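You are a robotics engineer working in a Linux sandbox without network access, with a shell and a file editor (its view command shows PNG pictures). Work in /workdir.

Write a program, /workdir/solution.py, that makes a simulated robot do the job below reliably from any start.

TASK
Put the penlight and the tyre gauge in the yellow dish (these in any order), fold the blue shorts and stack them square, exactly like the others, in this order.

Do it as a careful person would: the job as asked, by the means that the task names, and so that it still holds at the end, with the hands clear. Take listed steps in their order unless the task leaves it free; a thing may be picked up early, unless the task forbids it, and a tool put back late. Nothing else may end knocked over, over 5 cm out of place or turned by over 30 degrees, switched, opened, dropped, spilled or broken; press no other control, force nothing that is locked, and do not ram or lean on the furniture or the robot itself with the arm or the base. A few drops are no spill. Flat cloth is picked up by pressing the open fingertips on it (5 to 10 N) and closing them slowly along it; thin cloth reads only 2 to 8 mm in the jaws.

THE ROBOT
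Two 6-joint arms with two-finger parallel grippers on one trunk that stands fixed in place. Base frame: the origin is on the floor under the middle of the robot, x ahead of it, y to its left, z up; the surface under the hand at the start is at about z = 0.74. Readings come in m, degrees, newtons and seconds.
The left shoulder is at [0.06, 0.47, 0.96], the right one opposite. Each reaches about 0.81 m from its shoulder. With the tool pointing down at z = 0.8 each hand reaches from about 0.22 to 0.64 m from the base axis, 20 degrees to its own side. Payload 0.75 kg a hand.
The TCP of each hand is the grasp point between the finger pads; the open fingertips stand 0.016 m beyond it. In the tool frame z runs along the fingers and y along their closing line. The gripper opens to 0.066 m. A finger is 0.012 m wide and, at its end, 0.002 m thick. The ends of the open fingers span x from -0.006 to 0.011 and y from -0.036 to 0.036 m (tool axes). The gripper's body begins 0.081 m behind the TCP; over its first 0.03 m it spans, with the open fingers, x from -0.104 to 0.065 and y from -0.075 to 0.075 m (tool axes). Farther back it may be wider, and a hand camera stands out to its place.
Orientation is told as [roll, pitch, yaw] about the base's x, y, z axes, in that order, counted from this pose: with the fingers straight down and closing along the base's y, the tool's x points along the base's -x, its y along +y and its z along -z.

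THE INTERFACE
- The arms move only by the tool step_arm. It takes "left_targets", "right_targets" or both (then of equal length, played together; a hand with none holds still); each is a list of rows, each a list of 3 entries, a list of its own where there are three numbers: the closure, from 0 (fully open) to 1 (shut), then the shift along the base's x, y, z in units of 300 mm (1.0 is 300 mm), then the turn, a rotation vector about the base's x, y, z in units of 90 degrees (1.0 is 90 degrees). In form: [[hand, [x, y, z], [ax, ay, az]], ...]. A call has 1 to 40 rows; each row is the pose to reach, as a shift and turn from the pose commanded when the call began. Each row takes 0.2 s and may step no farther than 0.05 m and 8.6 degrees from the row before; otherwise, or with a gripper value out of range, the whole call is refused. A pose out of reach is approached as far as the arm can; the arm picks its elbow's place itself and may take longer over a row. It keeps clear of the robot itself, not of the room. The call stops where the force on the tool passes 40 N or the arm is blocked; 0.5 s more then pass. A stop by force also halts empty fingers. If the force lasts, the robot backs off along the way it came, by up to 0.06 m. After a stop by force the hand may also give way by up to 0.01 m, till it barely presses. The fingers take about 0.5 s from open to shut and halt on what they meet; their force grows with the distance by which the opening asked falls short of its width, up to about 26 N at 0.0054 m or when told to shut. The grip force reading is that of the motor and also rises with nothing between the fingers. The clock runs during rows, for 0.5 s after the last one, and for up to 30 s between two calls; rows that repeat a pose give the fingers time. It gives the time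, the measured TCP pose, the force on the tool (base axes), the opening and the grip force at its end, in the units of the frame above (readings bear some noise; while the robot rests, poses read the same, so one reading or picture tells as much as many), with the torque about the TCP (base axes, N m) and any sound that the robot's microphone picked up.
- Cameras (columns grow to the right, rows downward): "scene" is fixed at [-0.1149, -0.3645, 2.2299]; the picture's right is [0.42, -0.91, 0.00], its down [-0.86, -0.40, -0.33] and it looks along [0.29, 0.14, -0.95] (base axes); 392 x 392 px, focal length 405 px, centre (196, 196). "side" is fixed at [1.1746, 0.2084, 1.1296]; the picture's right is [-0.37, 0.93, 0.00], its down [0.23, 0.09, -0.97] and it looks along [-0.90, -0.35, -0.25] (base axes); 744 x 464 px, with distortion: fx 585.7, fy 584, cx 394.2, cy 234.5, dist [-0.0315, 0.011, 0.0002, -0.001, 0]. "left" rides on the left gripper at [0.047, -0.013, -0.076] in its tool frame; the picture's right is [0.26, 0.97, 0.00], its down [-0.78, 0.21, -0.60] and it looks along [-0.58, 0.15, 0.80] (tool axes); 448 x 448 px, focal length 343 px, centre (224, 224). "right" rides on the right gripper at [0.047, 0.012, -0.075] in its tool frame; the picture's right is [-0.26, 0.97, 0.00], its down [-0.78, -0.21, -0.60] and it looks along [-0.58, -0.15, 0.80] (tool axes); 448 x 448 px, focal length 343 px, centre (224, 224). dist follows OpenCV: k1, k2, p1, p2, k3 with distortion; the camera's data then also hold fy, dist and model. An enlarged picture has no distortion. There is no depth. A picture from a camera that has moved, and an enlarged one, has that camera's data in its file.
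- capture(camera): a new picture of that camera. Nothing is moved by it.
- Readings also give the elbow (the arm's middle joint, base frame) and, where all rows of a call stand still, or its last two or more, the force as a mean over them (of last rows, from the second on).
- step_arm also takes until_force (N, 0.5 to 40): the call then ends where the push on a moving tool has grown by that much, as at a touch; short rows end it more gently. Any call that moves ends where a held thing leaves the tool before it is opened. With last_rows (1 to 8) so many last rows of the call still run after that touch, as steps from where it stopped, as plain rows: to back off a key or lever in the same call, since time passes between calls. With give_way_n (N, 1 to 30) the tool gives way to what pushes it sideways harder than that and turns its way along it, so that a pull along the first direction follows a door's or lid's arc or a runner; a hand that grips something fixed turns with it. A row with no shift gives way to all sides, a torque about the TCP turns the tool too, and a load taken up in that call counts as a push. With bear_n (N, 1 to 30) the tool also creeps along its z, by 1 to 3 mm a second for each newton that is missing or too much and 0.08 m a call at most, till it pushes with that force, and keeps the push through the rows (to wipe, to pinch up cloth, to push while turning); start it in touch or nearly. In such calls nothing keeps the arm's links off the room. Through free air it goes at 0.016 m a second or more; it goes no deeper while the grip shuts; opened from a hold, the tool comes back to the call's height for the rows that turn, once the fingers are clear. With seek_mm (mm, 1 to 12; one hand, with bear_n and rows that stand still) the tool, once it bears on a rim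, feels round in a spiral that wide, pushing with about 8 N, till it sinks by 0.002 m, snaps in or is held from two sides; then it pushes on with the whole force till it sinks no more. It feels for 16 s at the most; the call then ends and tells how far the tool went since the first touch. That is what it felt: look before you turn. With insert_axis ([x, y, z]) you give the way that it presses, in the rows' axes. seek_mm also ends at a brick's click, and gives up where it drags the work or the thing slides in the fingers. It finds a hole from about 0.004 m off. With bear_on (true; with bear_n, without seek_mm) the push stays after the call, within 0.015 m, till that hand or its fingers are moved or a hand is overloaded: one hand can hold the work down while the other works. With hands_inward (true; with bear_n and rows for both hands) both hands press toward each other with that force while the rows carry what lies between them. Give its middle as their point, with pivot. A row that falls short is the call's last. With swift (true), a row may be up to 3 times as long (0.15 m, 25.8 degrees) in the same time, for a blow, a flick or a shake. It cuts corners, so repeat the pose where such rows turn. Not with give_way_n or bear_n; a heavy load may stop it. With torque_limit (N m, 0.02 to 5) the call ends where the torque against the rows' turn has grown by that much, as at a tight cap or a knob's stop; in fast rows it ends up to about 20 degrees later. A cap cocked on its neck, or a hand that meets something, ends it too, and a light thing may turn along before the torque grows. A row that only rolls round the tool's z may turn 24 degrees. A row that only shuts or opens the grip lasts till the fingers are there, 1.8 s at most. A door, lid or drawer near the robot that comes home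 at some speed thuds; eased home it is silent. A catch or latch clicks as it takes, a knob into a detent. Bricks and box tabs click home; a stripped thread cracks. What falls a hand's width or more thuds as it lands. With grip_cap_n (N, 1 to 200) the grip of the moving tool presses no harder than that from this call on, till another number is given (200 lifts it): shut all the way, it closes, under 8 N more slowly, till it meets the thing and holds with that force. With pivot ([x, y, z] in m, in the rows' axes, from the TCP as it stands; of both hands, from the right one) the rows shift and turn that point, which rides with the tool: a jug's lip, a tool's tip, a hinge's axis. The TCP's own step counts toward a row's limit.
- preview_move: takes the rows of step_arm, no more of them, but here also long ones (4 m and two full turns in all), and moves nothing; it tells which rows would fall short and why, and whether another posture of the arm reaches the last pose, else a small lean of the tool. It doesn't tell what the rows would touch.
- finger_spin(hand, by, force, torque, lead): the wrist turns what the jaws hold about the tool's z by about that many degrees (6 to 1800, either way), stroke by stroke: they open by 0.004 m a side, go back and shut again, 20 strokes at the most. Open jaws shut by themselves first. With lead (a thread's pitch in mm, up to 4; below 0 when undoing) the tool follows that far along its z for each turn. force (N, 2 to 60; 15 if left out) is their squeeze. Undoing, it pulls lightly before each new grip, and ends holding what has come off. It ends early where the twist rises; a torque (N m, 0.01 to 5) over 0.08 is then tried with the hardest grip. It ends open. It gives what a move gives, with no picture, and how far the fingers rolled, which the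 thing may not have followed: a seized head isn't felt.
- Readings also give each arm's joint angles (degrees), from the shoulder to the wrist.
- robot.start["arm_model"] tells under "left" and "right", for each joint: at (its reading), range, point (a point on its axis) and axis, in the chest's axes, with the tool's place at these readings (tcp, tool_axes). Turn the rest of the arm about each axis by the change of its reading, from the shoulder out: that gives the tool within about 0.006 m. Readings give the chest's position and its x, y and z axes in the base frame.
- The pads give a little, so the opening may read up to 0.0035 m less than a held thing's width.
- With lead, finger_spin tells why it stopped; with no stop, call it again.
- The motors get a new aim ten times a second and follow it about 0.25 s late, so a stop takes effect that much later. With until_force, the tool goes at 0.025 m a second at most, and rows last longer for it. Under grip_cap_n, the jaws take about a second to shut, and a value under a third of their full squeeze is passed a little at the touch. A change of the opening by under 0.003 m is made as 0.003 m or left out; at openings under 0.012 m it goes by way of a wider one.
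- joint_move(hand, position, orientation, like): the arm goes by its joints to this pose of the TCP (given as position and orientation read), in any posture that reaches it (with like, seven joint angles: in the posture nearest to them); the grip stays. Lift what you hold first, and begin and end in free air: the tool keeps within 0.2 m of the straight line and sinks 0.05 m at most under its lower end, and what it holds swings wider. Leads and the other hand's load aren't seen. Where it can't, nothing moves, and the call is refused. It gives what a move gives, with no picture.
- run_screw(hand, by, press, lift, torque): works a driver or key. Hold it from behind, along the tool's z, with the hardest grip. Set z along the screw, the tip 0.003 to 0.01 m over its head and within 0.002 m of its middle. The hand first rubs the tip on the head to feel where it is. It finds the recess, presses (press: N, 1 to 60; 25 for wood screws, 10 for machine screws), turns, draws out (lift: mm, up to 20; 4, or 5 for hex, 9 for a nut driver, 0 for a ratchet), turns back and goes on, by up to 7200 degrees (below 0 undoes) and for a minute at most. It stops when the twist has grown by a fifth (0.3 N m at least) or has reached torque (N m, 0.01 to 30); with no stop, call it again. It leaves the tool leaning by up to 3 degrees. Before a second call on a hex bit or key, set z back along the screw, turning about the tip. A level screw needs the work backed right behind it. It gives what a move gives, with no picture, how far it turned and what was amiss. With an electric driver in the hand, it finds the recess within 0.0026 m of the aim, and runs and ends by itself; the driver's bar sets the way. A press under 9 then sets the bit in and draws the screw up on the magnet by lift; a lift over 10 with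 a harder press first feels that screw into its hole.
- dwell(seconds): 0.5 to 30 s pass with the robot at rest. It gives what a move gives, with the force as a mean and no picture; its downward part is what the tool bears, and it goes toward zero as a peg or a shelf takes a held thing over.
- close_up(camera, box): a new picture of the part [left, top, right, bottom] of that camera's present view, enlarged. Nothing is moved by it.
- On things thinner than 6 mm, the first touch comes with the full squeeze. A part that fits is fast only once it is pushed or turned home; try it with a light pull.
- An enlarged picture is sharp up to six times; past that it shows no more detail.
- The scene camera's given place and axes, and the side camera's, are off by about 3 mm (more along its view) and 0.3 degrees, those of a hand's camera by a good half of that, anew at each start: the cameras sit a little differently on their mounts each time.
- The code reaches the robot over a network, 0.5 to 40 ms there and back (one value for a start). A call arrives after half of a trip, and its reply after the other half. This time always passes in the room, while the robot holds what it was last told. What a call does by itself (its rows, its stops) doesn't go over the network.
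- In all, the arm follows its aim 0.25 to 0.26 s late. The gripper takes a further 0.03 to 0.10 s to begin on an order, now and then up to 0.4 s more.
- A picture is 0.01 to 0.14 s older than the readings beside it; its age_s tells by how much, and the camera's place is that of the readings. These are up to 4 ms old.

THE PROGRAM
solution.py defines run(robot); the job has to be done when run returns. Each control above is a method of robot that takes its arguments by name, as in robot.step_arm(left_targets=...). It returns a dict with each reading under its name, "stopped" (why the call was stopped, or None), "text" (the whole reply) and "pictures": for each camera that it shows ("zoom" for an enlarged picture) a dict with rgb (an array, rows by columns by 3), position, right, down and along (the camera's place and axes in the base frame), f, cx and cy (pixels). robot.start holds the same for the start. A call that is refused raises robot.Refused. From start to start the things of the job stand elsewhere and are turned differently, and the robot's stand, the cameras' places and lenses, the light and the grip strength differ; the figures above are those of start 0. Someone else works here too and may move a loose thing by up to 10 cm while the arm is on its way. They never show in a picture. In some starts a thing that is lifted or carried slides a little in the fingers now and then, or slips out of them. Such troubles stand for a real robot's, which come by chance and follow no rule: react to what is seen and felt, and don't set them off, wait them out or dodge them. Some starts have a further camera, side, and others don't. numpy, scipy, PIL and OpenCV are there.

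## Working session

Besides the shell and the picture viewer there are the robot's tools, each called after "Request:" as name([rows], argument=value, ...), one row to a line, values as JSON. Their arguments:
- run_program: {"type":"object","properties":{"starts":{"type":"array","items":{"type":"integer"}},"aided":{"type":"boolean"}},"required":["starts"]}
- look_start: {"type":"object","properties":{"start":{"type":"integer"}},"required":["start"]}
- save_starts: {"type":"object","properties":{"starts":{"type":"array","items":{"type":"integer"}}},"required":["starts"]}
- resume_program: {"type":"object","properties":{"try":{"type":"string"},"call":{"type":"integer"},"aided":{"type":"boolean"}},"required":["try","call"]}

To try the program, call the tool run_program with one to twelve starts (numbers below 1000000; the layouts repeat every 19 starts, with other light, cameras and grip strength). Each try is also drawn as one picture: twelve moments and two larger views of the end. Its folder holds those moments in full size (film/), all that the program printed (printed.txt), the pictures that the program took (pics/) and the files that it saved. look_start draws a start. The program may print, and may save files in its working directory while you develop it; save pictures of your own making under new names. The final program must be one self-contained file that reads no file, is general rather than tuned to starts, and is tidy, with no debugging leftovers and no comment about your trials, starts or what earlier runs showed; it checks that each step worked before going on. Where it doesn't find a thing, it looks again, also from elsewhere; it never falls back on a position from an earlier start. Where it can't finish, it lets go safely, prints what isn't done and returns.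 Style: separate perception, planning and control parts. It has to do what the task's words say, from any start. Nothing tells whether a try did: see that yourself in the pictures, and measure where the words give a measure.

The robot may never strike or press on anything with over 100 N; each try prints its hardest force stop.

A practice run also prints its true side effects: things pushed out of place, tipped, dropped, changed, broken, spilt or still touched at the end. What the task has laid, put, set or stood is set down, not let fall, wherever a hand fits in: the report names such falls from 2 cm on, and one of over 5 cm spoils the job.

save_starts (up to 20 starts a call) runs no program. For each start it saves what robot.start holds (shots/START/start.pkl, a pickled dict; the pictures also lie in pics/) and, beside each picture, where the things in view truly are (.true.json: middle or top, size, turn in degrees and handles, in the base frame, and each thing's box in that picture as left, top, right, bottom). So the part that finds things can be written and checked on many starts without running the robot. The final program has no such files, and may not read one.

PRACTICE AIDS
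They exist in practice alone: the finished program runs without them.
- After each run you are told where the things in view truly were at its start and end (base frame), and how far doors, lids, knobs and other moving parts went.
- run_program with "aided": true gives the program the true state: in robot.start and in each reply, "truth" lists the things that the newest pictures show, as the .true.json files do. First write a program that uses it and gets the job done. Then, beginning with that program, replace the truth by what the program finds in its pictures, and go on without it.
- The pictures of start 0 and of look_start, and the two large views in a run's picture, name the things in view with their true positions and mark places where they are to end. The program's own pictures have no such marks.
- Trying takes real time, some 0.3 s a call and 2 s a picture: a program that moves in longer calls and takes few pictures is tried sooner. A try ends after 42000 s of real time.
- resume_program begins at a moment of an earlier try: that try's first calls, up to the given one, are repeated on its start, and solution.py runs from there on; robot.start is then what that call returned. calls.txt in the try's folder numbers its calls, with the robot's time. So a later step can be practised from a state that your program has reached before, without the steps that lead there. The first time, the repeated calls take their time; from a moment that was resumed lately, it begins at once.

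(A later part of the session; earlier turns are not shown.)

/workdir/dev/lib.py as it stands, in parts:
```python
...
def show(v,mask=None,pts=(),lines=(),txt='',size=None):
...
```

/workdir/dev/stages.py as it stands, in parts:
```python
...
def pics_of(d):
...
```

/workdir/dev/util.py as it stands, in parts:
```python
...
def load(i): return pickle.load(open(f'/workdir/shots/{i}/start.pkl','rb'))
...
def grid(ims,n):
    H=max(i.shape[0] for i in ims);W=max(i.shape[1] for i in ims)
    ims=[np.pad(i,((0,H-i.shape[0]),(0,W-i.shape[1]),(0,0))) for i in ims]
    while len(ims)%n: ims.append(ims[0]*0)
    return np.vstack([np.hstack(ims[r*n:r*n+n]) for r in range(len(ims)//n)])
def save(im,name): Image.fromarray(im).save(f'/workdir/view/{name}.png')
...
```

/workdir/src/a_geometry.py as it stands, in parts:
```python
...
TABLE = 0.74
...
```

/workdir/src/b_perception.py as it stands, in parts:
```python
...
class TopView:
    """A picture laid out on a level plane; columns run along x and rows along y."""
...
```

```bash
cd /workdir && cat dev/mk.sh dev/e17.py dev/e18.py dev/dbg.py dev/ids.py dev/wrap.py dev/ft17.py dev/fake.py dev/ed.py dev/lib.py dev/stages.py dev/lg.sh; ls
```

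```text
#!/bin/bash
cd /workdir; cat src/a_geometry.py src/a_plans.py src/b_*.py src/c_control.py src/d_*.py dev/dbg.py dev/ids.py dev/$1 dev/wrap.py > solution.py; python3 -m py_compile solution.py
spy_on('tip_near','inner_hem_corners','fit_garment','far_edge','plan_drag','plan_push')
def main(r):
    w=Workplace(r); t=Tidier(w); log('TABLE',w.table,w.warmth); home=w.look_at_tray(); pile_home=w.look_at_pile()
    t.put_in_dish('penlight','tyre gauge'); t.put_in_dish('tyre gauge','penlight')
    log('STAGE room'); t.slide_tray(tray_aside(w.table,w.look_at_tray())); dish=w.look_for('dish')
    line=float(np.clip(dish.frame.origin[1]+0.40,-0.03,0.05)); t.slide_pile(pile_aside(w.table,w.pile,dish,line),0.03)
    f=Folder(w,line); log('STAGE corner'); f.take_corner_from_tray(); f.spread_waistband(); log('STAGE hung')
    f.take_centre_line(); log('STAGE line'); c=f.halve(); log('STAGE halved')
    aside=f.fold_across(c); log('STAGE packed',aside); f.look_at(FOLDED,aside.world((0.1,0)),8)
    t.slide_pile(stacking_place(w.table,dish),0.02); log('STAGE fetched')
    f.stack(aside); log('STAGE stacked')
    if 'side' in r.start['pictures']: w.cameras.picture('side')
    w.look_at_pile(); log('STAGE push',pile_home); t.push_stack(pile_home); log('STAGE pushed'); w.look_at_pile(); t.slide_tray(home.frame.origin); w.arms.park()
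def main(r):
    a=Arms(r); H=Hands(a); a.park()
    for h,p,line,w in (('right',(0.38,-0.03),90,.066),('right',(0.58,-0.04),90,.056),('right',(0.40,0.0),0,.056),('left',(0.55,0.0),90,.045),('left',(0.38,-0.03),90,.056),('left',(0.40,0.12),0,.056)):
        P=at(p,TABLE+0.002); H.hover({h:Pinch(P,line,w,20)},height=0.04); A0=a.aim[h].axes; c=unit(at(A0[:,1],0)); ax=np.cross(c,UP)
        o=f'RES {h[0]} {p} {line} t{np.degrees(np.arccos(-A0[2,2])):.0f} '; Z=[];E=[];B=[]
        for roll in (0,-6,-4,-2,2,4,6):
            R=Rotation.from_rotvec(np.radians(roll)*ax).as_matrix()@A0
            a.move({h:Goal(P+0.035*UP-FINGERTIP*R[:,2],R)})
            H.press({h:P}); f=a.force(h); T=np.array(a.readings[h+'_wrist_torque'])
            Z.append(1000*(H.fingertips(h)[2]-TABLE)); E.append((T-FINGERTIP*np.cross(a.axes(h)[:,2],f))@ax); log('RAW',h,p,line,roll,f,T,ax)
            a.shift({h:0.04*UP})
        k=[1,2,3,0,4,5,6]; log(o,'z',*[f'{Z[i]-min(Z):.1f}' for i in k],'T',*[f'{100*E[i]:.0f}' for i in k])
        a.shift({h:0.04*UP}); a.park()

import time,pickle
np.set_printoptions(precision=3,suppress=True,linewidth=200)
LOG=open('log.txt','w',buffering=1); T0=time.time()
def log(*a): print(*a,file=LOG)
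class Spy:
    "robot wrapper that keeps the truth"
    def __init__(s,r): s._r=r; s.start=r.start; s.Refused=r.Refused; s.truth={}; s.keep(r.start); s.n=0; s.last=None
    def keep(s,r):
        for t in sorted(r.get('truth') or [],key=lambda t:t.get('centre',[0,0,0])[2]): s.truth[t['name']]=t
    def __getattr__(s,n):
        def f(**k):
            r=getattr(s._r,n)(**k); s.n+=1
            if n in('capture','close_up'):
                s.keep(r); t=next((t for t in r.get('truth') or [] if t['name']=='blue shorts'),None)
                log(f'#{s.n} {n} {k.get("camera")}',*(('cloth',np.array(t['own_corners']).round(3).tolist(),'neck',t['neck'],'open',t['lies_open'],'top',t['top_z']) if t and k.get('camera') in('scene',) and t['own_corners']!=s.last else ())); s.last=t['own_corners'] if t and k.get('camera')=='scene' else s.last
            return r
        return f
    def cloth(s):
        t=s.truth['blue shorts']; return (*np.array(t['own_corners']),np.array(t['neck']))
_play=Arms._play
def play(s,rows,options):
    import sys
    ok=_play(s,rows,options); f=sys._getframe(1); names=[]
    while f and len(names)<2:
        if f.f_code.co_name not in('<genexpr>','move','shift','carry','set_closure','play','travel','settle'): names.append(f.f_code.co_name)
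        f=f.f_back
    o=f"#{s.robot.n} [{s.readings['clock']:.1f} rt{time.time()-T0:.0f}] {'<'.join(names)}"
    for h in rows[0]: o+=f" | {h[0]} {s.position(h)} e{np.round((s.position(h)-rows[-1][h].position)*1000).astype(int)} F{np.round(s.force(h)).astype(int)} o{s.opening(h)} g{s.grip_force(h):.0f} y{yaw_of(s.axes(h)):.0f} t{np.degrees(np.arccos(min(1,-s.axes(h)[2,2]))):.0f}"
    log(o)
    if not ok:
        for h in rows[0]: log('    joints',h,s.readings.get(h+'_joint angles') or s.readings.get(h+'_joint_angles'))
    for l in s.readings['text'].split('\n'):
        if not l.startswith(('clock','left_','right_','chest','left joints','right joints','stops so far')): log('    >>',l.replace('out of reach, approached as far as the arm can','OOR')[:130])
    return ok
Arms._play=play
def cover(p,P,r=0.04):
    v=TopView(p,P,r,P[2]); return v.coloured('blue')[np.linalg.norm(v.points-P[:2],axis=-1)<r].mean()

def _show(v):
    if isinstance(v,Box): return f'Box({_show(v.frame)} {v.length:.3f}x{v.width:.3f})'
    if isinstance(v,Frame): return f'F({np.asarray(v.origin)} {v.angle:.1f})'
    if isinstance(v,tuple): return '('+', '.join(map(_show,v))+')'
    if isinstance(v,float): return f'{v:.3f}'
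    if isinstance(v,np.ndarray) and v.size>12: return 'arr'
    if isinstance(v,np.ndarray): return str(v.round(3).tolist())
    return str(v)
def spy_on(*names):
    for n in names:
        def w(*a,_f=globals()[n],_n=n,**k):
            v=_f(*a,**k); log('   =',_n,*[x for x in a if isinstance(x,str)],_show(v)); return v
        globals()[n]=w
spy_on('find_thing','refind_dish','find_tray')
IDS={405.3: 0, 307.9: 1, 344.2: 2, 273.0: 3, 291.2: 4, 346.9: 5, 303.9: 6, 283.8: 7, 267.1: 8, 300.0: 9, 302.7: 10, 312.3: 11, 274.3: 12, 330.0: 13, 273.8: 14, 272.1: 15, 279.9: 16, 412.6: 17, 278.9: 18}

def run(robot):
    import traceback
    try: main(Spy(robot))
    except Exception as e:
        log(traceback.format_exc()); print('ERR',repr(e)[:100])
exec(open('/workdir/dev/fake.py').read())
import pickle; PILES=pickle.load(open('/workdir/dev/piles.pkl','rb'))
TR={2:(.665,.421,-2),4:(.6,.48,8),8:(.64,.48,0),13:(.645,.47,-6)}
for i in (map(int,sys.argv[1:]) if sys.argv[1:] else range(19)):
    f=Fake(i); r=Spy(f); log('=====',i); T=truth(i); w=Workplace(r); dish=Box(Frame(np.array(T['yellow dish inside']['top'][:2]),90.),.15,.104)
    t=T.get('grey laundry tray'); t=(*t['centre'][:2],t['yaw']) if t else TR[i]; tray=Box(Frame(np.array(t[:2]),t[2]),.3,.23); g=tray_aside(w.table,tray)
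    w.tray=tray; w.pile=Frame(*PILES[i]); a=w.arms; Td=Tidier(w); w.look_for=lambda n:dish; w.cloth_in=lambda v:(None,None)
    seq=iter([tray,tray._replace(frame=Frame(g,t[2]))]); w.look_at_tray=lambda:next(seq); tray=tray._replace(frame=Frame(g,t[2]))
    def lp(goal): a.park(); w.pile=goal
    w.look_at_pile=lp; tip_near=lambda v,p:Tip(p,None,1); line=float(np.clip(dish.frame.origin[1]+0.40,-0.03,0.05)); pa=pile_aside(w.table,w.pile,dish,line)
    try:
        Td.slide_tray(g); Td.slide_pile(pa,0.03); F=Folder(w,line)
        F.pinch_tip('left',Tip(tray.frame.world((-0.05,0.105)),np.array([0,-1.]),1),0.747,0.026,t[2]+90,10)
        F.second_corner=lambda:Tip(a.position('left')[:2]+(0.115,-0.075),direction(160),1); w.hands.stretch=lambda l:{0.38:0.335,0.45:0.41,0.28:0.235}[l]
        F.spread_waistband(); w.hands.span=lambda:0.33
        F.hems_from_above=lambda:np.array([(F.front+.015,line-.015),(F.front+.015,line+.015)]); inner_hem_corners=lambda v,c,g:None; run_end=lambda v,m,s,way,l:{0.08:0.046,0.15:0.1,0.18:0.137,0.12:0.06}[l]
        far_edge=lambda v,c:Frame(np.array([0.56,line]),0.)
        F.take_centre_line(); c=F.halve(); F.look_at=lambda o,c,an:(None,None,Frame(c+(-0.135,0.22),-90.) if an==-90 else Frame(Frame(c,an).world((-0.12,0.135)),an),0)
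        x=F.fold_across(c); Td.slide_pile(stacking_place(w.table,dish),0.02); F.stack(x); e=''
    except Exception as ex: import traceback; e=repr(ex)+str([l.name for l in traceback.extract_tb(ex.__traceback__)][1:4])
    print(i,round(f.t),np.array(w.table).round(2),(g-t[:2]).round(2),g.round(2),round(line,2),(pa.origin-PILES[i][0]).round(2),e)
# kinematic stand-in for the robot: checks that solution.py's rows are legal and reachable
import sys,copy,json,os
sys.path.insert(0,'/workdir/dev'); from util import load,truth,pic
os.makedirs('/tmp/fk',exist_ok=True); os.chdir('/tmp/fk')
exec(open('/workdir/solution.py').read())
class Fake:
    class Refused(Exception): pass
    def __init__(s,i):
        s.start=load(i); s.T=list({**truth(i,'side'),**truth(i)}.values()); s.start['truth']=s.T; s.r=dict(s.start); s.t=0
        s.c={h:(np.array(s.r[h+'_position']),Rotation.from_euler('xyz',s.r[h+'_orientation'],degrees=True).as_matrix()@DOWN) for h in HANDS}
    def step_arm(s,**k):
        c0=dict(s.c); n=len(k.get('left_targets') or k['right_targets']); assert n<=40; worst={}
        for i in range(n):
            for h in HANDS:
                if h+'_targets' not in k: continue
                g,d,w=k[h+'_targets'][i]; p=c0[h][0]+0.3*np.array(d); R=Rotation.from_rotvec(np.array(w)*np.pi/2).as_matrix()@c0[h][1]
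                assert np.linalg.norm(p-s.c[h][0])<0.0501 and angle_between(R,s.c[h][1])<8.6
                s.c[h]=(p,R); worst[h]=min(worst.get(h,99),float(posture(h,p,R).slack))
                s.r[h+'_opening']=max(0.005,0.066*(1-g)); s.r[h+'_grip_force']=25.; s.r[h+'_position']=p; s.r[h+'_orientation']=Rotation.from_matrix(R@DOWN).as_euler('xyz',degrees=True); s.r[h+'_contact_force']=[0,-10*SIDE[h],12]
            worst['gap']=min(worst.get('gap',99),1000*float(clearance(s.c['left'][0],s.c['left'][1][None],s.c['right'][0],s.c['right'][1][None])[0,0]))
        s.t+=0.2*n+0.5; bad={a:round(b) for a,b in worst.items() if b<0}
        return {**s.r,'clock':s.t,'stopped':None,'text':f'BAD {bad}' if bad else 'clock'}
    def capture(s,camera): return {'pictures':s.start['pictures'],'truth':s.T}
    def close_up(s,**k): return {'pictures':{'zoom':s.start['pictures']['scene']},'truth':s.T}
    def put(s,A,B,C,D,N):
        t=next(t for t in s.T if t['name']=='blue shorts'); t['own_corners']=[list(x) for x in (A,B,C,D)]; t['neck']=list(N)
    def parked(s):
        for h in HANDS: s.c[h]=(np.array([0.24,0.45*SIDE[h],1.0]),tool_axes(0.)); s.r[h+'_position']=s.c[h][0]; s.r[h+'_orientation']=[0,0,0]; s.start[h+'_position']=s.c[h][0]
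        return s
def sub(path,a,b,cnt=1):
    path='/workdir/src/'+path; s=open(path).read(); assert a in s,(path,a[:60]); open(path,'w').write(s.replace(a,b) if cnt==0 else s.replace(a,b,cnt))
def between(path,a,b,new):
    path='/workdir/src/'+path; s=open(path).read(); i=s.index(a); j=s.index(b,i+1) if b else len(s); open(path,'w').write(s[:i]+new+s[j:])
import sys,glob,os,json,re; sys.path.insert(0,'/workdir/dev')
from util import load,truth,grid,save,pic
for _f in ['a_geometry','a_plans']+sorted(os.path.basename(x)[:-3] for x in glob.glob('/workdir/src/b_*.py')): exec(open(f'/workdir/src/{_f}.py').read())
np.set_printoptions(precision=3,suppress=True,linewidth=200)
def show(v,mask=None,pts=(),lines=(),txt='',size=None):
    "top view drawn with +x up, +y left"
    im=np.clip(v.rgb*(240/max(np.percentile(v.rgb,98),100)),0,255).astype(np.uint8)*v.seen[...,None].astype(np.uint8)
    if mask is not None: im[mask^ndimage.binary_erosion(mask)]=(255,255,0)
    im=np.ascontiguousarray(im.transpose(1,0,2)[::-1,::-1]); n=len(im); k=(size or n)/n
    if size: im=cv2.resize(im,(size,size),interpolation=cv2.INTER_AREA if k<1 else cv2.INTER_LINEAR)
    px=lambda p:tuple(int(round(k*(n-0.5-c))) for c in v.pixels(p)[::-1])
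    C=[(255,0,0),(0,255,0),(255,0,255),(0,255,255),(255,128,0),(255,255,255)]
    for j,p in enumerate(pts):
        if p is not None:
            for q in np.atleast_2d(p): cv2.circle(im,px(q),3,C[j%6],1)
    for j,l in enumerate(lines): cv2.polylines(im,[np.array([px(p) for p in l])],True,C[j%6],1)
    cv2.putText(im,txt,(2,12),0,0.42,(255,0,0),1); return im
# stages.py RUN size stage... : top views of the scene zooms that belong to given stages, one row per start
exec(open('/workdir/dev/lib.py').read())
def pics_of(d):
    "(call number, camera, file) for each picture that the program took"
    L=open(d+'/log.txt').read().split('\n'); fs=[f for f in sorted(glob.glob(d+'/pics/*.png')) if not os.path.basename(f).startswith('000')]
    out=[]; stage='start'; last=''
    for i,l in enumerate(L):
        if l.startswith('STAGE'): stage=l.split()[1]
        m=re.match(r'#(\d+) (capture|close_up) (\w+)',l)
        if m: out.append(dict(n=int(m[1]),cam='zoom' if m[2]=='close_up' else m[3],stage=stage,file=fs[len(out)],after=last,next=L[i+1],line=l))
        m=re.match(r'#\d+ \[[^\]]*\] (\S+)',l)
        if m: last=m[1]
    return out
def runs(r): return [d for x in r.split(',') for d in sorted(glob.glob(f'/workdir/runs/{x}' if 'start' in x else f'/workdir/runs/{x}*'))]
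def zoom_view(p,half=None,z=TABLE+0.005,cell=0.002):
    c=p['position']+(lambda d:d*(z-p['position'][2])/d[2])(p['along']+(p['rgb'].shape[1]/2-p['cx'])/p['f']*p['right']+(p['rgb'].shape[0]/2-p['cy'])/p['f']*p['down'])
    return TopView(p,c[:2],half or 0.33,z,cell)
if __name__=='__main__':
    S=int(sys.argv[2]); ncol=int(sys.argv[3]); ims=[]
    for d in runs(sys.argv[1]):
        P=pics_of(d); row=[]
        for spec in sys.argv[4:]:
            st,cam,k=spec.split(':'); sel=[q for q in P if q['stage']==st and q['cam']==cam]
            try: q=sel[int(k)]
            except IndexError: row.append(np.zeros((S,S,3),np.uint8)); continue
            p=pic(q['file']); t=f"{d.split('start')[1]} {st} #{q['n']}"
            if cam=='zoom': row.append(show(zoom_view(p),txt=t,size=S))
            else:
                i=cv2.resize(p['rgb'],(S,S),interpolation=cv2.INTER_AREA); i=np.clip(i*(245/max(np.percentile(i,98),120)),0,255).astype(np.uint8); cv2.putText(i,t,(2,12),0,0.42,(255,0,0),1); row.append(i)
        if any(r.any() for r in row): ims+=row
    save(grid(ims,ncol),'a')
#!/bin/bash
# lg.sh RUN_startS from to [width]
sed -n "/$2/,/$3/p" /workdir/runs/$1/log.txt | sed 's/ rt[0-9]*//; s/\[ */[/g; s/  */ /g; s/0\.\([0-9]\)/.\1/g; s/^\(#[0-9]*\) \[[0-9.]*\]/\1/; s/ *\]/]/g' | cut -c1-${4:-200}
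__pycache__
dev
old
pics
runs
shots
solution.py
src
start0
view
```

```bash
cd /workdir && ls runs | tail -30 && ls runs/025_start83 && cat runs/025_start83/printed.txt | head -40; grep -h RES runs/02[67]*/log.txt | head -40
```

```text
024_start58
024_start59
024_start60
024_start61
024_start62
024_start64
024_start65
024_start66
024_start68
024_start70
024_start75
025_start76
025_start77
025_start78
025_start80
025_start81
025_start83
025_start84
025_start85
025_start88
025_start89
025_start91
025_start94
026_start78
026_start80
026_start91
027_start78
027_start84
027_start89
027_start91
calls.txt
film
film.png
log.txt
pics
printed.txt
solution.py
RES right (0.42, 0.0) roll -9 read -9.6 z 8.1 F [-10. -14.  16.] T 0.74 free 0.07
RES right (0.42, 0.0) roll -6 read -6.6 z 6.8 F [-10. -14.  15.] T 0.71 free -0.09
RES right (0.42, 0.0) roll -3 read -4.0 z 5.3 F [-6. -7. 15.] T 0.66 free -0.08
RES right (0.42, 0.0) roll 0 read -0.9 z 4.1 F [-6. -6. 11.] T 0.51 free -0.09
RES right (0.42, 0.0) roll 3 read 2.0 z 3.0 F [-3. -5. 11.] T -0.22 free -0.04
RES right (0.42, 0.0) roll 6 read 5.1 z 5.3 F [-3. -4. 11.] T -0.16 free -0.08
RES right (0.42, 0.0) roll 9 read 7.7 z 7.5 F [ 1. -0. 12.] T -0.32 free -0.07
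RES   give way read 6.7 z 6.6 F [-5. -7.  7.] T -0.22 xy [0.418 0.004 0.762]
RES right (0.42, 0.0) roll -9 read -9.6 z 8.2 F [-10. -13.  18.] T 0.94 free 0.07
RES right (0.42, 0.0) roll -6 read -6.5 z 6.6 F [-7. -9. 12.] T 0.57 free -0.09
RES right (0.42, 0.0) roll -3 read -3.7 z 5.0 F [ -9. -10.  12.] T 0.51 free -0.15
RES right (0.42, 0.0) roll 0 read -0.5 z 3.3 F [-6. -8. 10.] T 0.48 free -0.12
RES right (0.42, 0.0) roll 3 read 2.3 z 4.4 F [-4. -6. 11.] T -0.16 free -0.08
RES right (0.42, 0.0) roll 6 read 4.9 z 5.9 F [-3. -3. 13.] T -0.20 free -0.12
RES right (0.42, 0.0) roll 9 read 7.5 z 7.5 F [-1. -1. 18.] T -0.34 free -0.10
RES   give way read 7.1 z 7.4 F [-0.  0. 12.] T -0.29 xy [0.419 0.004 0.763]
RES right (0.42, 0.0) roll -9 read -9.4 z 3.9 F [-10. -13.  16.] T 0.80 free 0.11
RES right (0.42, 0.0) roll -6 read -6.4 z 2.2 F [ -9. -12.  14.] T 0.58 free -0.11
RES right (0.42, 0.0) roll -3 read -3.4 z 0.9 F [ -9. -12.  12.] T 0.53 free -0.14
RES right (0.42, 0.0) roll 0 read -0.0 z -0.7 F [ -8. -10.  10.] T 0.46 free -0.08
RES right (0.42, 0.0) roll 3 read 2.5 z -1.9 F [-6. -7. 11.] T 0.51 free -0.10
RES right (0.42, 0.0) roll 6 read 5.2 z -0.1 F [-2. -4. 12.] T -0.08 free -0.11
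RES right (0.42, 0.0) roll 9 read 8.1 z 2.2 F [ 2.  2. 12.] T -0.23 free -0.11
RES   give way read 7.4 z 1.4 F [-1. -2. 14.] T -0.35 xy [0.418 0.003 0.757]
RES r (0.38, -0.03) 90 t0  z 1.6 0.5 0.0 0.7 1.7 2.5 3.5 T 34 26 -60 -74 -57 -49 -71
RES r (0.58, -0.04) 90 t40  z 2.4 1.5 0.0 0.7 1.8 2.8 3.6 T 30 31 33 -50 -34 -42 -48
RES r (0.4, 0.0) 0 t4  z 2.1 1.1 0.0 0.8 1.5 2.8 3.5 T 56 41 7 -30 -30 -25 -29
RES l (0.55, 0.0) 90 t44  z 3.3 1.9 1.7 1.3 0.9 0.6 0.0 T 35 41 45 66 45 47 19
RES l (0.38, -0.03) 90 t12  z 2.8 2.0 1.6 1.3 0.5 0.0 0.4 T 83 75 71 66 72 58 -49
RES l (0.4, 0.12) 0 t0  z 3.5 3.0 2.0 0.9 0.0 1.3 2.5 T 21 19 22 15 -36 -45 -54
RES r (0.38, -0.03) 90 t0  z 1.0 0.0 0.9 1.9 2.4 2.9 3.9 T 53 -39 -53 -61 -53 -50 -37
RES r (0.58, -0.04) 90 t40  z 1.9 1.1 0.0 1.0 1.5 2.5 3.4 T 25 26 21 -46 -86 -41 -51
RES r (0.4, 0.0) 0 t4  z 2.9 2.0 0.9 0.0 1.4 2.4 3.6 T 51 39 30 -15 -27 -28 -20
RES l (0.55, 0.0) 90 t44  z 1.9 0.8 0.0 0.1 1.3 2.0 2.7 T 72 53 42 -43 -24 -31 -19
RES l (0.38, -0.03) 90 t12  z 2.4 1.2 0.0 0.7 1.5 2.4 3.2 T 81 74 65 -44 -40 -40 -32
RES l (0.4, 0.12) 0 t0  z 2.8 2.1 1.0 0.0 0.3 1.2 2.4 T 32 31 33 24 -55 -54 -74
RES r (0.38, -0.03) 90 tnan  z 4.0 2.7 1.7 0.6 0.0 0.5 1.8 T 51 44 43 45 44 -79 -90
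RES r (0.58, -0.04) 90 t40  z 2.7 1.3 0.6 0.0 0.4 2.3 3.2 T 13 25 35 44 -42 -37 -55
RES r (0.4, 0.0) 0 t4  z 2.3 1.4 0.8 0.0 0.9 2.0 3.4 T 87 77 70 62 -57 -67 -57
RES l (0.55, 0.0) 90 t44  z 1.5 0.7 0.2 0.0 0.5 1.7 2.3 T 34 46 49 -22 -23 -29 -12
```

```bash
cd /workdir && python3 - <<'E'
import json
T=json.load(open('shots/1/pics/000_scene.true.json'))
for t in (T if isinstance(T,list) else T.get('things',T)): print(t)
E
grep -n "cloth" runs/025_start83/log.txt | cut -c1-260
```

```text
{'name': 'penlight', 'centre': [0.301, 0.319, 0.751], 'size': [0.08, 0.025, 0.022], 'yaw': 115.0, 'tilt': 0, 'foot_top_z': [0.74, 0.762], 'box': [243, 215, 265, 227]}
{'name': 'yellow dish inside', 'top': [0.27, -0.32, 0.744], 'size': [0.134, 0.084], 'yaw': -90.0}
{'name': 'tyre gauge', 'centre': [0.29, 0.574, 0.749], 'size': [0.077, 0.026, 0.018], 'yaw': 156.0, 'tilt': 0, 'foot_top_z': [0.74, 0.758], 'box': [313, 217, 326, 236]}
{'name': 'blue shorts', 'centre': [0.513, 0.505, 0.777], 'corners': [[0.41, 0.565, 0.745], [0.434, 0.416, 0.777], [0.66, 0.459, 0.746], [0.641, 0.579, 0.747]], 'top_z': 0.859, 'own_corners': [[0.5, 0.46, 0.745], [0.63, 0.462, 0.745], [0.635, 0.566, 0.75], [0.488, 0.6, 0.746]], 'lies_open': 0.18, 'neck': [0.59, 0.521, 0.745], 'box': [273, 250, 333, 325]}
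{'name': 'grey laundry tray', 'centre': [0.534, 0.51, 0.762], 'size': [0.3, 0.23, 0.045], 'yaw': -3.0, 'tilt': 0, 'foot_top_z': [0.74, 0.785], 'box': [267, 241, 340, 341]}
{'name': 'yellow dish', 'centre': [0.27, -0.32, 0.752], 'size': [0.15, 0.1, 0.025], 'yaw': -90.0, 'tilt': 0, 'foot_top_z': [0.74, 0.765], 'box': [74, 180, 116, 209]}
{'name': 'folded blue shorts', 'centre': [0.534, -0.274, 0.764], 'size': [0.317, 0.278, 0.016], 'yaw': -92.0, 'tilt': 0, 'foot_top_z': [0.756, 0.772], 'box': [46, 221, 138, 308]}
{'name': 'folded blue shorts', 'centre': [0.525, -0.272, 0.748], 'size': [0.317, 0.278, 0.016], 'yaw': -95.0, 'tilt': 0, 'foot_top_z': [0.737, 0.758], 'box': [57, 237, 141, 311]}
2:#2 capture scene cloth [[0.58, 0.254, 0.745], [0.709, 0.236, 0.745], [0.73, 0.338, 0.75], [0.59, 0.394, 0.746]] neck [0.678, 0.3, 0.745] open 0.18 top 0.859
139:#109 capture scene cloth [[0.698, 0.32, 0.745], [0.826, 0.291, 0.745], [0.854, 0.391, 0.749], [0.72, 0.459, 0.746]] neck [0.8, 0.358, 0.745] open 0.18 top 0.855
161:#125 close_up scene cloth [[0.278, -0.032, 0.707], [0.283, -0.188, 0.741], [0.444, 0.074, 0.744], [0.351, 0.179, 1.005]] neck [0.339, 0.158, 0.807] open 0.28 top 1.033
177:#139 close_up scene cloth [[0.268, 0.179, 0.749], [0.33, -0.312, 0.746], [0.712, -0.178, 0.769], [0.696, 0.127, 0.747]] neck [0.675, -0.032, 0.742] open 0.78 top 0.787
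182:#143 close_up scene cloth [[0.268, 0.179, 0.749], [0.33, -0.312, 0.746], [0.711, -0.19, 0.744], [0.697, 0.13, 0.741]] neck [0.675, -0.031, 0.741] open 0.78 top 0.785
200:#158 close_up scene cloth [[0.227, 0.144, 0.664], [0.217, -0.121, 0.646], [0.616, -0.207, 0.747], [0.648, 0.125, 0.745]] neck [0.616, -0.042, 0.741] open 0.71 top 0.872
203:#160 close_up scene cloth [[0.212, 0.089, 0.668], [0.224, -0.069, 0.654], [0.599, -0.21, 0.75], [0.63, 0.133, 0.747]] neck [0.606, -0.041, 0.741] open 0.65 top 0.91
206:#162 close_up scene cloth [[0.192, 0.04, 0.69], [0.222, -0.008, 0.683], [0.573, -0.209, 0.751], [0.606, 0.137, 0.749]] neck [0.584, -0.04, 0.741] open 0.58 top 0.95
209:#164 close_up scene cloth [[0.151, 0.012, 0.741], [0.178, 0.012, 0.728], [0.547, -0.202, 0.753], [0.578, 0.141, 0.749]] neck [0.555, -0.036, 0.741] open 0.53 top 0.989
227:#179 close_up scene cloth [[0.55, -0.242, 0.743], [0.554, -0.235, 0.756], [0.462, 0.233, 0.772], [0.473, 0.221, 0.747]] neck [0.309, 0.23, 0.748] open 0.48 top 0.782
249:#199 close_up scene cloth [[0.506, 0.133, 0.743], [0.441, 0.143, 0.741], [0.582, 0.193, 0.774], [0.574, 0.183, 0.748]] neck [0.575, 0.331, 0.778] open 0.29 top 0.787
295:#237 close_up scene cloth [[0.515, -0.223, 0.785], [0.476, -0.253, 0.784], [0.555, -0.144, 0.812], [0.573, -0.146, 0.786]] neck [0.558, 0.006, 0.797] open 0.29 top 0.816
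299:#241 close_up scene cloth [[0.515, -0.223, 0.785], [0.476, -0.254, 0.784], [0.557, -0.144, 0.811], [0.574, -0.146, 0.785]] neck [0.559, 0.006, 0.796] open 0.31 top 0.815
321:#256 close_up scene cloth [[0.604, -0.229, 0.785], [0.593, -0.277, 0.784], [0.586, -0.141, 0.811], [0.601, -0.132, 0.784]] neck [0.492, -0.023, 0.796] open 0.31 top 0.815
333:#266 close_up scene cloth [[0.682, -0.371, 0.785], [0.658, -0.414, 0.784], [0.691, -0.281, 0.811], [0.707, -0.277, 0.784]] neck [0.635, -0.142, 0.796] open 0.31 top 0.815
346:#277 close_up scene cloth [[0.658, -0.537, 0.785], [0.616, -0.562, 0.784], [0.711, -0.464, 0.811], [0.727, -0.468, 0.784]] neck [0.731, -0.315, 0.796] open 0.31 top 0.815
359:#288 close_up scene cloth [[0.649, -0.649, 0.785], [0.605, -0.67, 0.784], [0.709, -0.581, 0.811], [0.725, -0.586, 0.783]] neck [0.743, -0.433, 0.796] open 0.31 top 0.815
372:#299 close_up scene cloth [[0.665, -0.658, 0.785], [0.623, -0.683, 0.784], [0.719, -0.585, 0.811], [0.735, -0.589, 0.783]] neck [0.739, -0.435, 0.795] open 0.31 top 0.815
```

View /workdir/runs/025_start83/film.png

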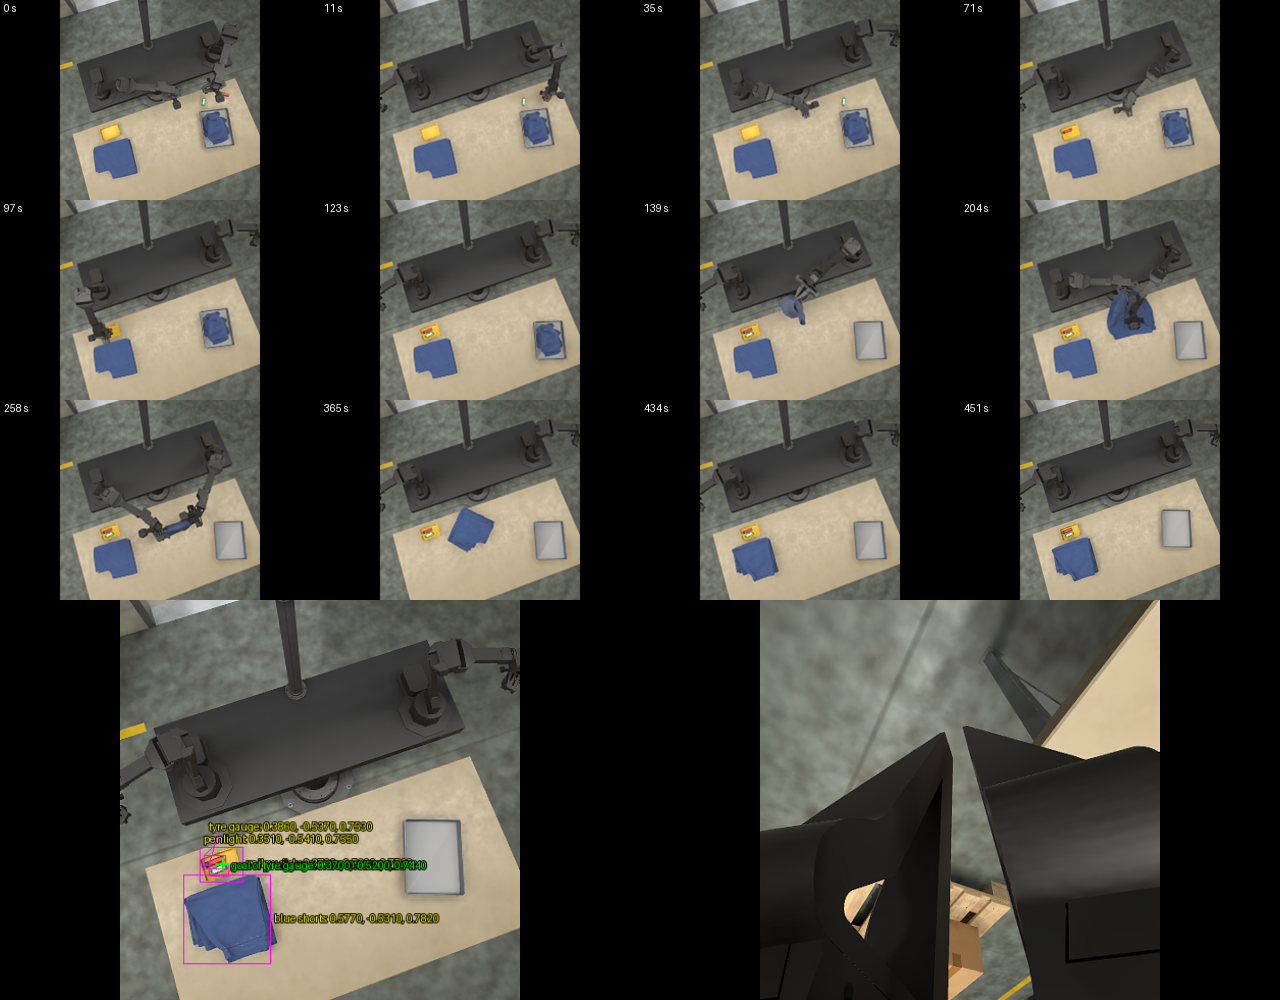

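```bash
cd /workdir && for s in 76 77 78 80 81 83 84 88 89 91 94; do echo == $s; awk '/STAGE hung/{f=1} f' runs/025_start$s/log.txt | awk '/STAGE/{st=$2} /cloth/{if(st=="hung"&&n<2){n++; if(n==2)print "flat", $0} if(st=="halved"&&!h){h=1; print "strip",$0} if(st=="packed"&&!p){p=1; print "pack",$0}}' | sed 's/#[0-9]* close_up scene cloth//; s/0\.\([0-9]\)/.\1/g; s/, / /g'; done
```

```text
== 76
flat  [[.281 .136 .742] [.257 -.246 .741] [.691 -.205 .765] [.7 .133 .746]] neck [.688 -.045 .742] open .84 top .78
strip  [[.469 -.208 .742] [.524 -.247 .754] [.457 .22 .76] [.385 .244 .754]] neck [.288 .227 .762] open .51 top .775
pack  [[.505 .225 .743] [.392 .073 .754] [.405 .093 .761] [.499 .193 .758]] neck [.409 .179 .769] open .29 top .799
== 77
flat  [[.227 .271 .758] [.246 -.173 .742] [.696 -.129 .768] [.686 .208 .741]] neck [.673 .034 .741] open .88 top .772
strip  [[.488 -.245 .742] [.496 -.243 .756] [.442 .218 .785] [.422 .227 .75]] neck [.281 .229 .748] open .47 top .785
pack  [[.457 .349 .741] [.378 .108 .742] [.487 .121 .768] [.57 .393 .741]] neck [.521 .274 .757] open .36 top .786
== 78
flat  [[.356 .209 .742] [.416 -.203 .742] [.695 -.154 .75] [.693 .169 .747]] neck [.671 .006 .742] open .61 top .808
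== 80
flat  [[.288 .166 .751] [.332 -.252 .743] [.722 -.192 .751] [.702 .142 .741]] neck [.69 -.024 .742] open .78 top .795
strip  [[.537 -.224 .741] [.555 -.252 .746] [.506 .218 .765] [.429 .241 .755]] neck [.337 .228 .751] open .52 top .768
pack  [[.486 .12 .755] [.467 .082 .748] [.539 .182 .76] [.554 .264 .752]] neck [.531 .357 .751] open .3 top .784
== 81
flat  [[.251 .189 .755] [.272 -.244 .742] [.71 -.191 .765] [.712 .139 .741]] neck [.703 -.036 .741] open .85 top .776
strip  [[.493 -.239 .741] [.518 -.253 .754] [.446 .213 .768] [.383 .232 .753]] neck [.289 .232 .752] open .52 top .773
pack  [[.454 .334 .741] [.433 .103 .753] [.483 .163 .765] [.531 .288 .754]] neck [.502 .321 .761] open .34 top .783
== 83
flat  [[.268 .179 .749] [.33 -.312 .746] [.711 -.19 .744] [.697 .13 .741]] neck [.675 -.031 .741] open .78 top .785
strip  [[.55 -.242 .743] [.554 -.235 .756] [.462 .233 .772] [.473 .221 .747]] neck [.309 .23 .748] open .48 top .782
pack  [[.506 .133 .743] [.441 .143 .741] [.582 .193 .774] [.574 .183 .748]] neck [.575 .331 .778] open .29 top .787
== 84
flat  [[.322 .203 .742] [.392 -.225 .743] [.733 -.151 .749] [.7 .187 .748]] neck [.706 .014 .741] open .69 top .794
strip  [[.536 -.044 .741] [.593 -.288 .754] [.602 .178 .755] [.443 .248 .758]] neck [.446 .221 .768] open .52 top .775
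pack  [[.415 .025 .755] [.495 .089 .741] [.609 .179 .763] [.595 .38 .746]] neck [.63 .334 .766] open .37 top .782
== 88
flat  [[.227 .162 .756] [.327 -.242 .741] [.719 -.192 .752] [.683 .129 .742]] neck [.678 -.033 .741] open .84 top .77
strip  [[.488 -.166 .756] [.496 -.17 .742] [.561 .191 .76] [.256 .218 .742]] neck [.397 .215 .742] open .58 top .781
== 89
flat  [[.337 .27 .752] [.406 -.194 .752] [.702 -.154 .761] [.716 .186 .747]] neck [.704 .013 .741] open .68 top .792
strip  [[.594 -.233 .741] [.58 -.238 .752] [.524 .214 .792] [.515 .227 .749]] neck [.385 .243 .752] open .47 top .792
pack  [[.555 .128 .747] [.532 .135 .741] [.611 .195 .783] [.618 .226 .744]] neck [.64 .327 .753] open .31 top .785
== 91
flat  [[.299 .17 .748] [.316 -.289 .742] [.719 -.189 .749] [.708 .138 .741]] neck [.682 -.029 .741] open .78 top .794
strip  [[.507 .003 .741] [.461 -.3 .742] [.618 .108 .763] [.321 .272 .742]] neck [.469 .19 .746] open .56 top .77
== 94
flat  [[.258 .212 .756] [.251 -.241 .748] [.702 -.2 .741] [.7 .127 .747]] neck [.701 -.04 .741] open .86 top .771
strip  [[.494 -.25 .742] [.522 -.247 .755] [.426 .211 .782] [.422 .211 .752]] neck [.27 .226 .755] open .49 top .785
pack  [[.44 .331 .742] [.384 .102 .742] [.464 .134 .741] [.512 .244 .746]] neck [.512 .284 .781] open .32 top .792
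```

```bash
cd /workdir && cat > dev/t_pat.py <<'E'
exec(open('/workdir/dev/stages.py').read().split("if __name__")[0])
import ast
ims=[]
for s,specs in (('77',[('hung',2),('halved',0)]),('81',[('hung',2),('halved',0)]),('83',[('hung',2),('halved',0)])):
    d=f'/workdir/runs/025_start{s}'; P=pics_of(d)
    for st,k in specs:
        q=[q for q in P if q['stage']==st and q['cam']=='zoom'][k]; p=pic(q['file'])
        m=re.search(r'cloth (\[\[.*\]\]) neck (\[.*?\])',q['line']); C=np.array(ast.literal_eval(m[1])); N=np.array(ast.literal_eval(m[2]))
        v=TopView(p,(0.48,0.0),0.32,TABLE+0.005,0.001)
        im=show(v,pts=[*C,N],txt=f'{s} {st}',size=640)
        for g in range(0,640,100): im[g,:8]=255; im[:8,g]=255
        ims.append(im)
save(grid([ims[0],ims[2],ims[4],ims[1],ims[3],ims[5]],3),'a')
E
python3 dev/t_pat.py
```

```text
(no output)
```

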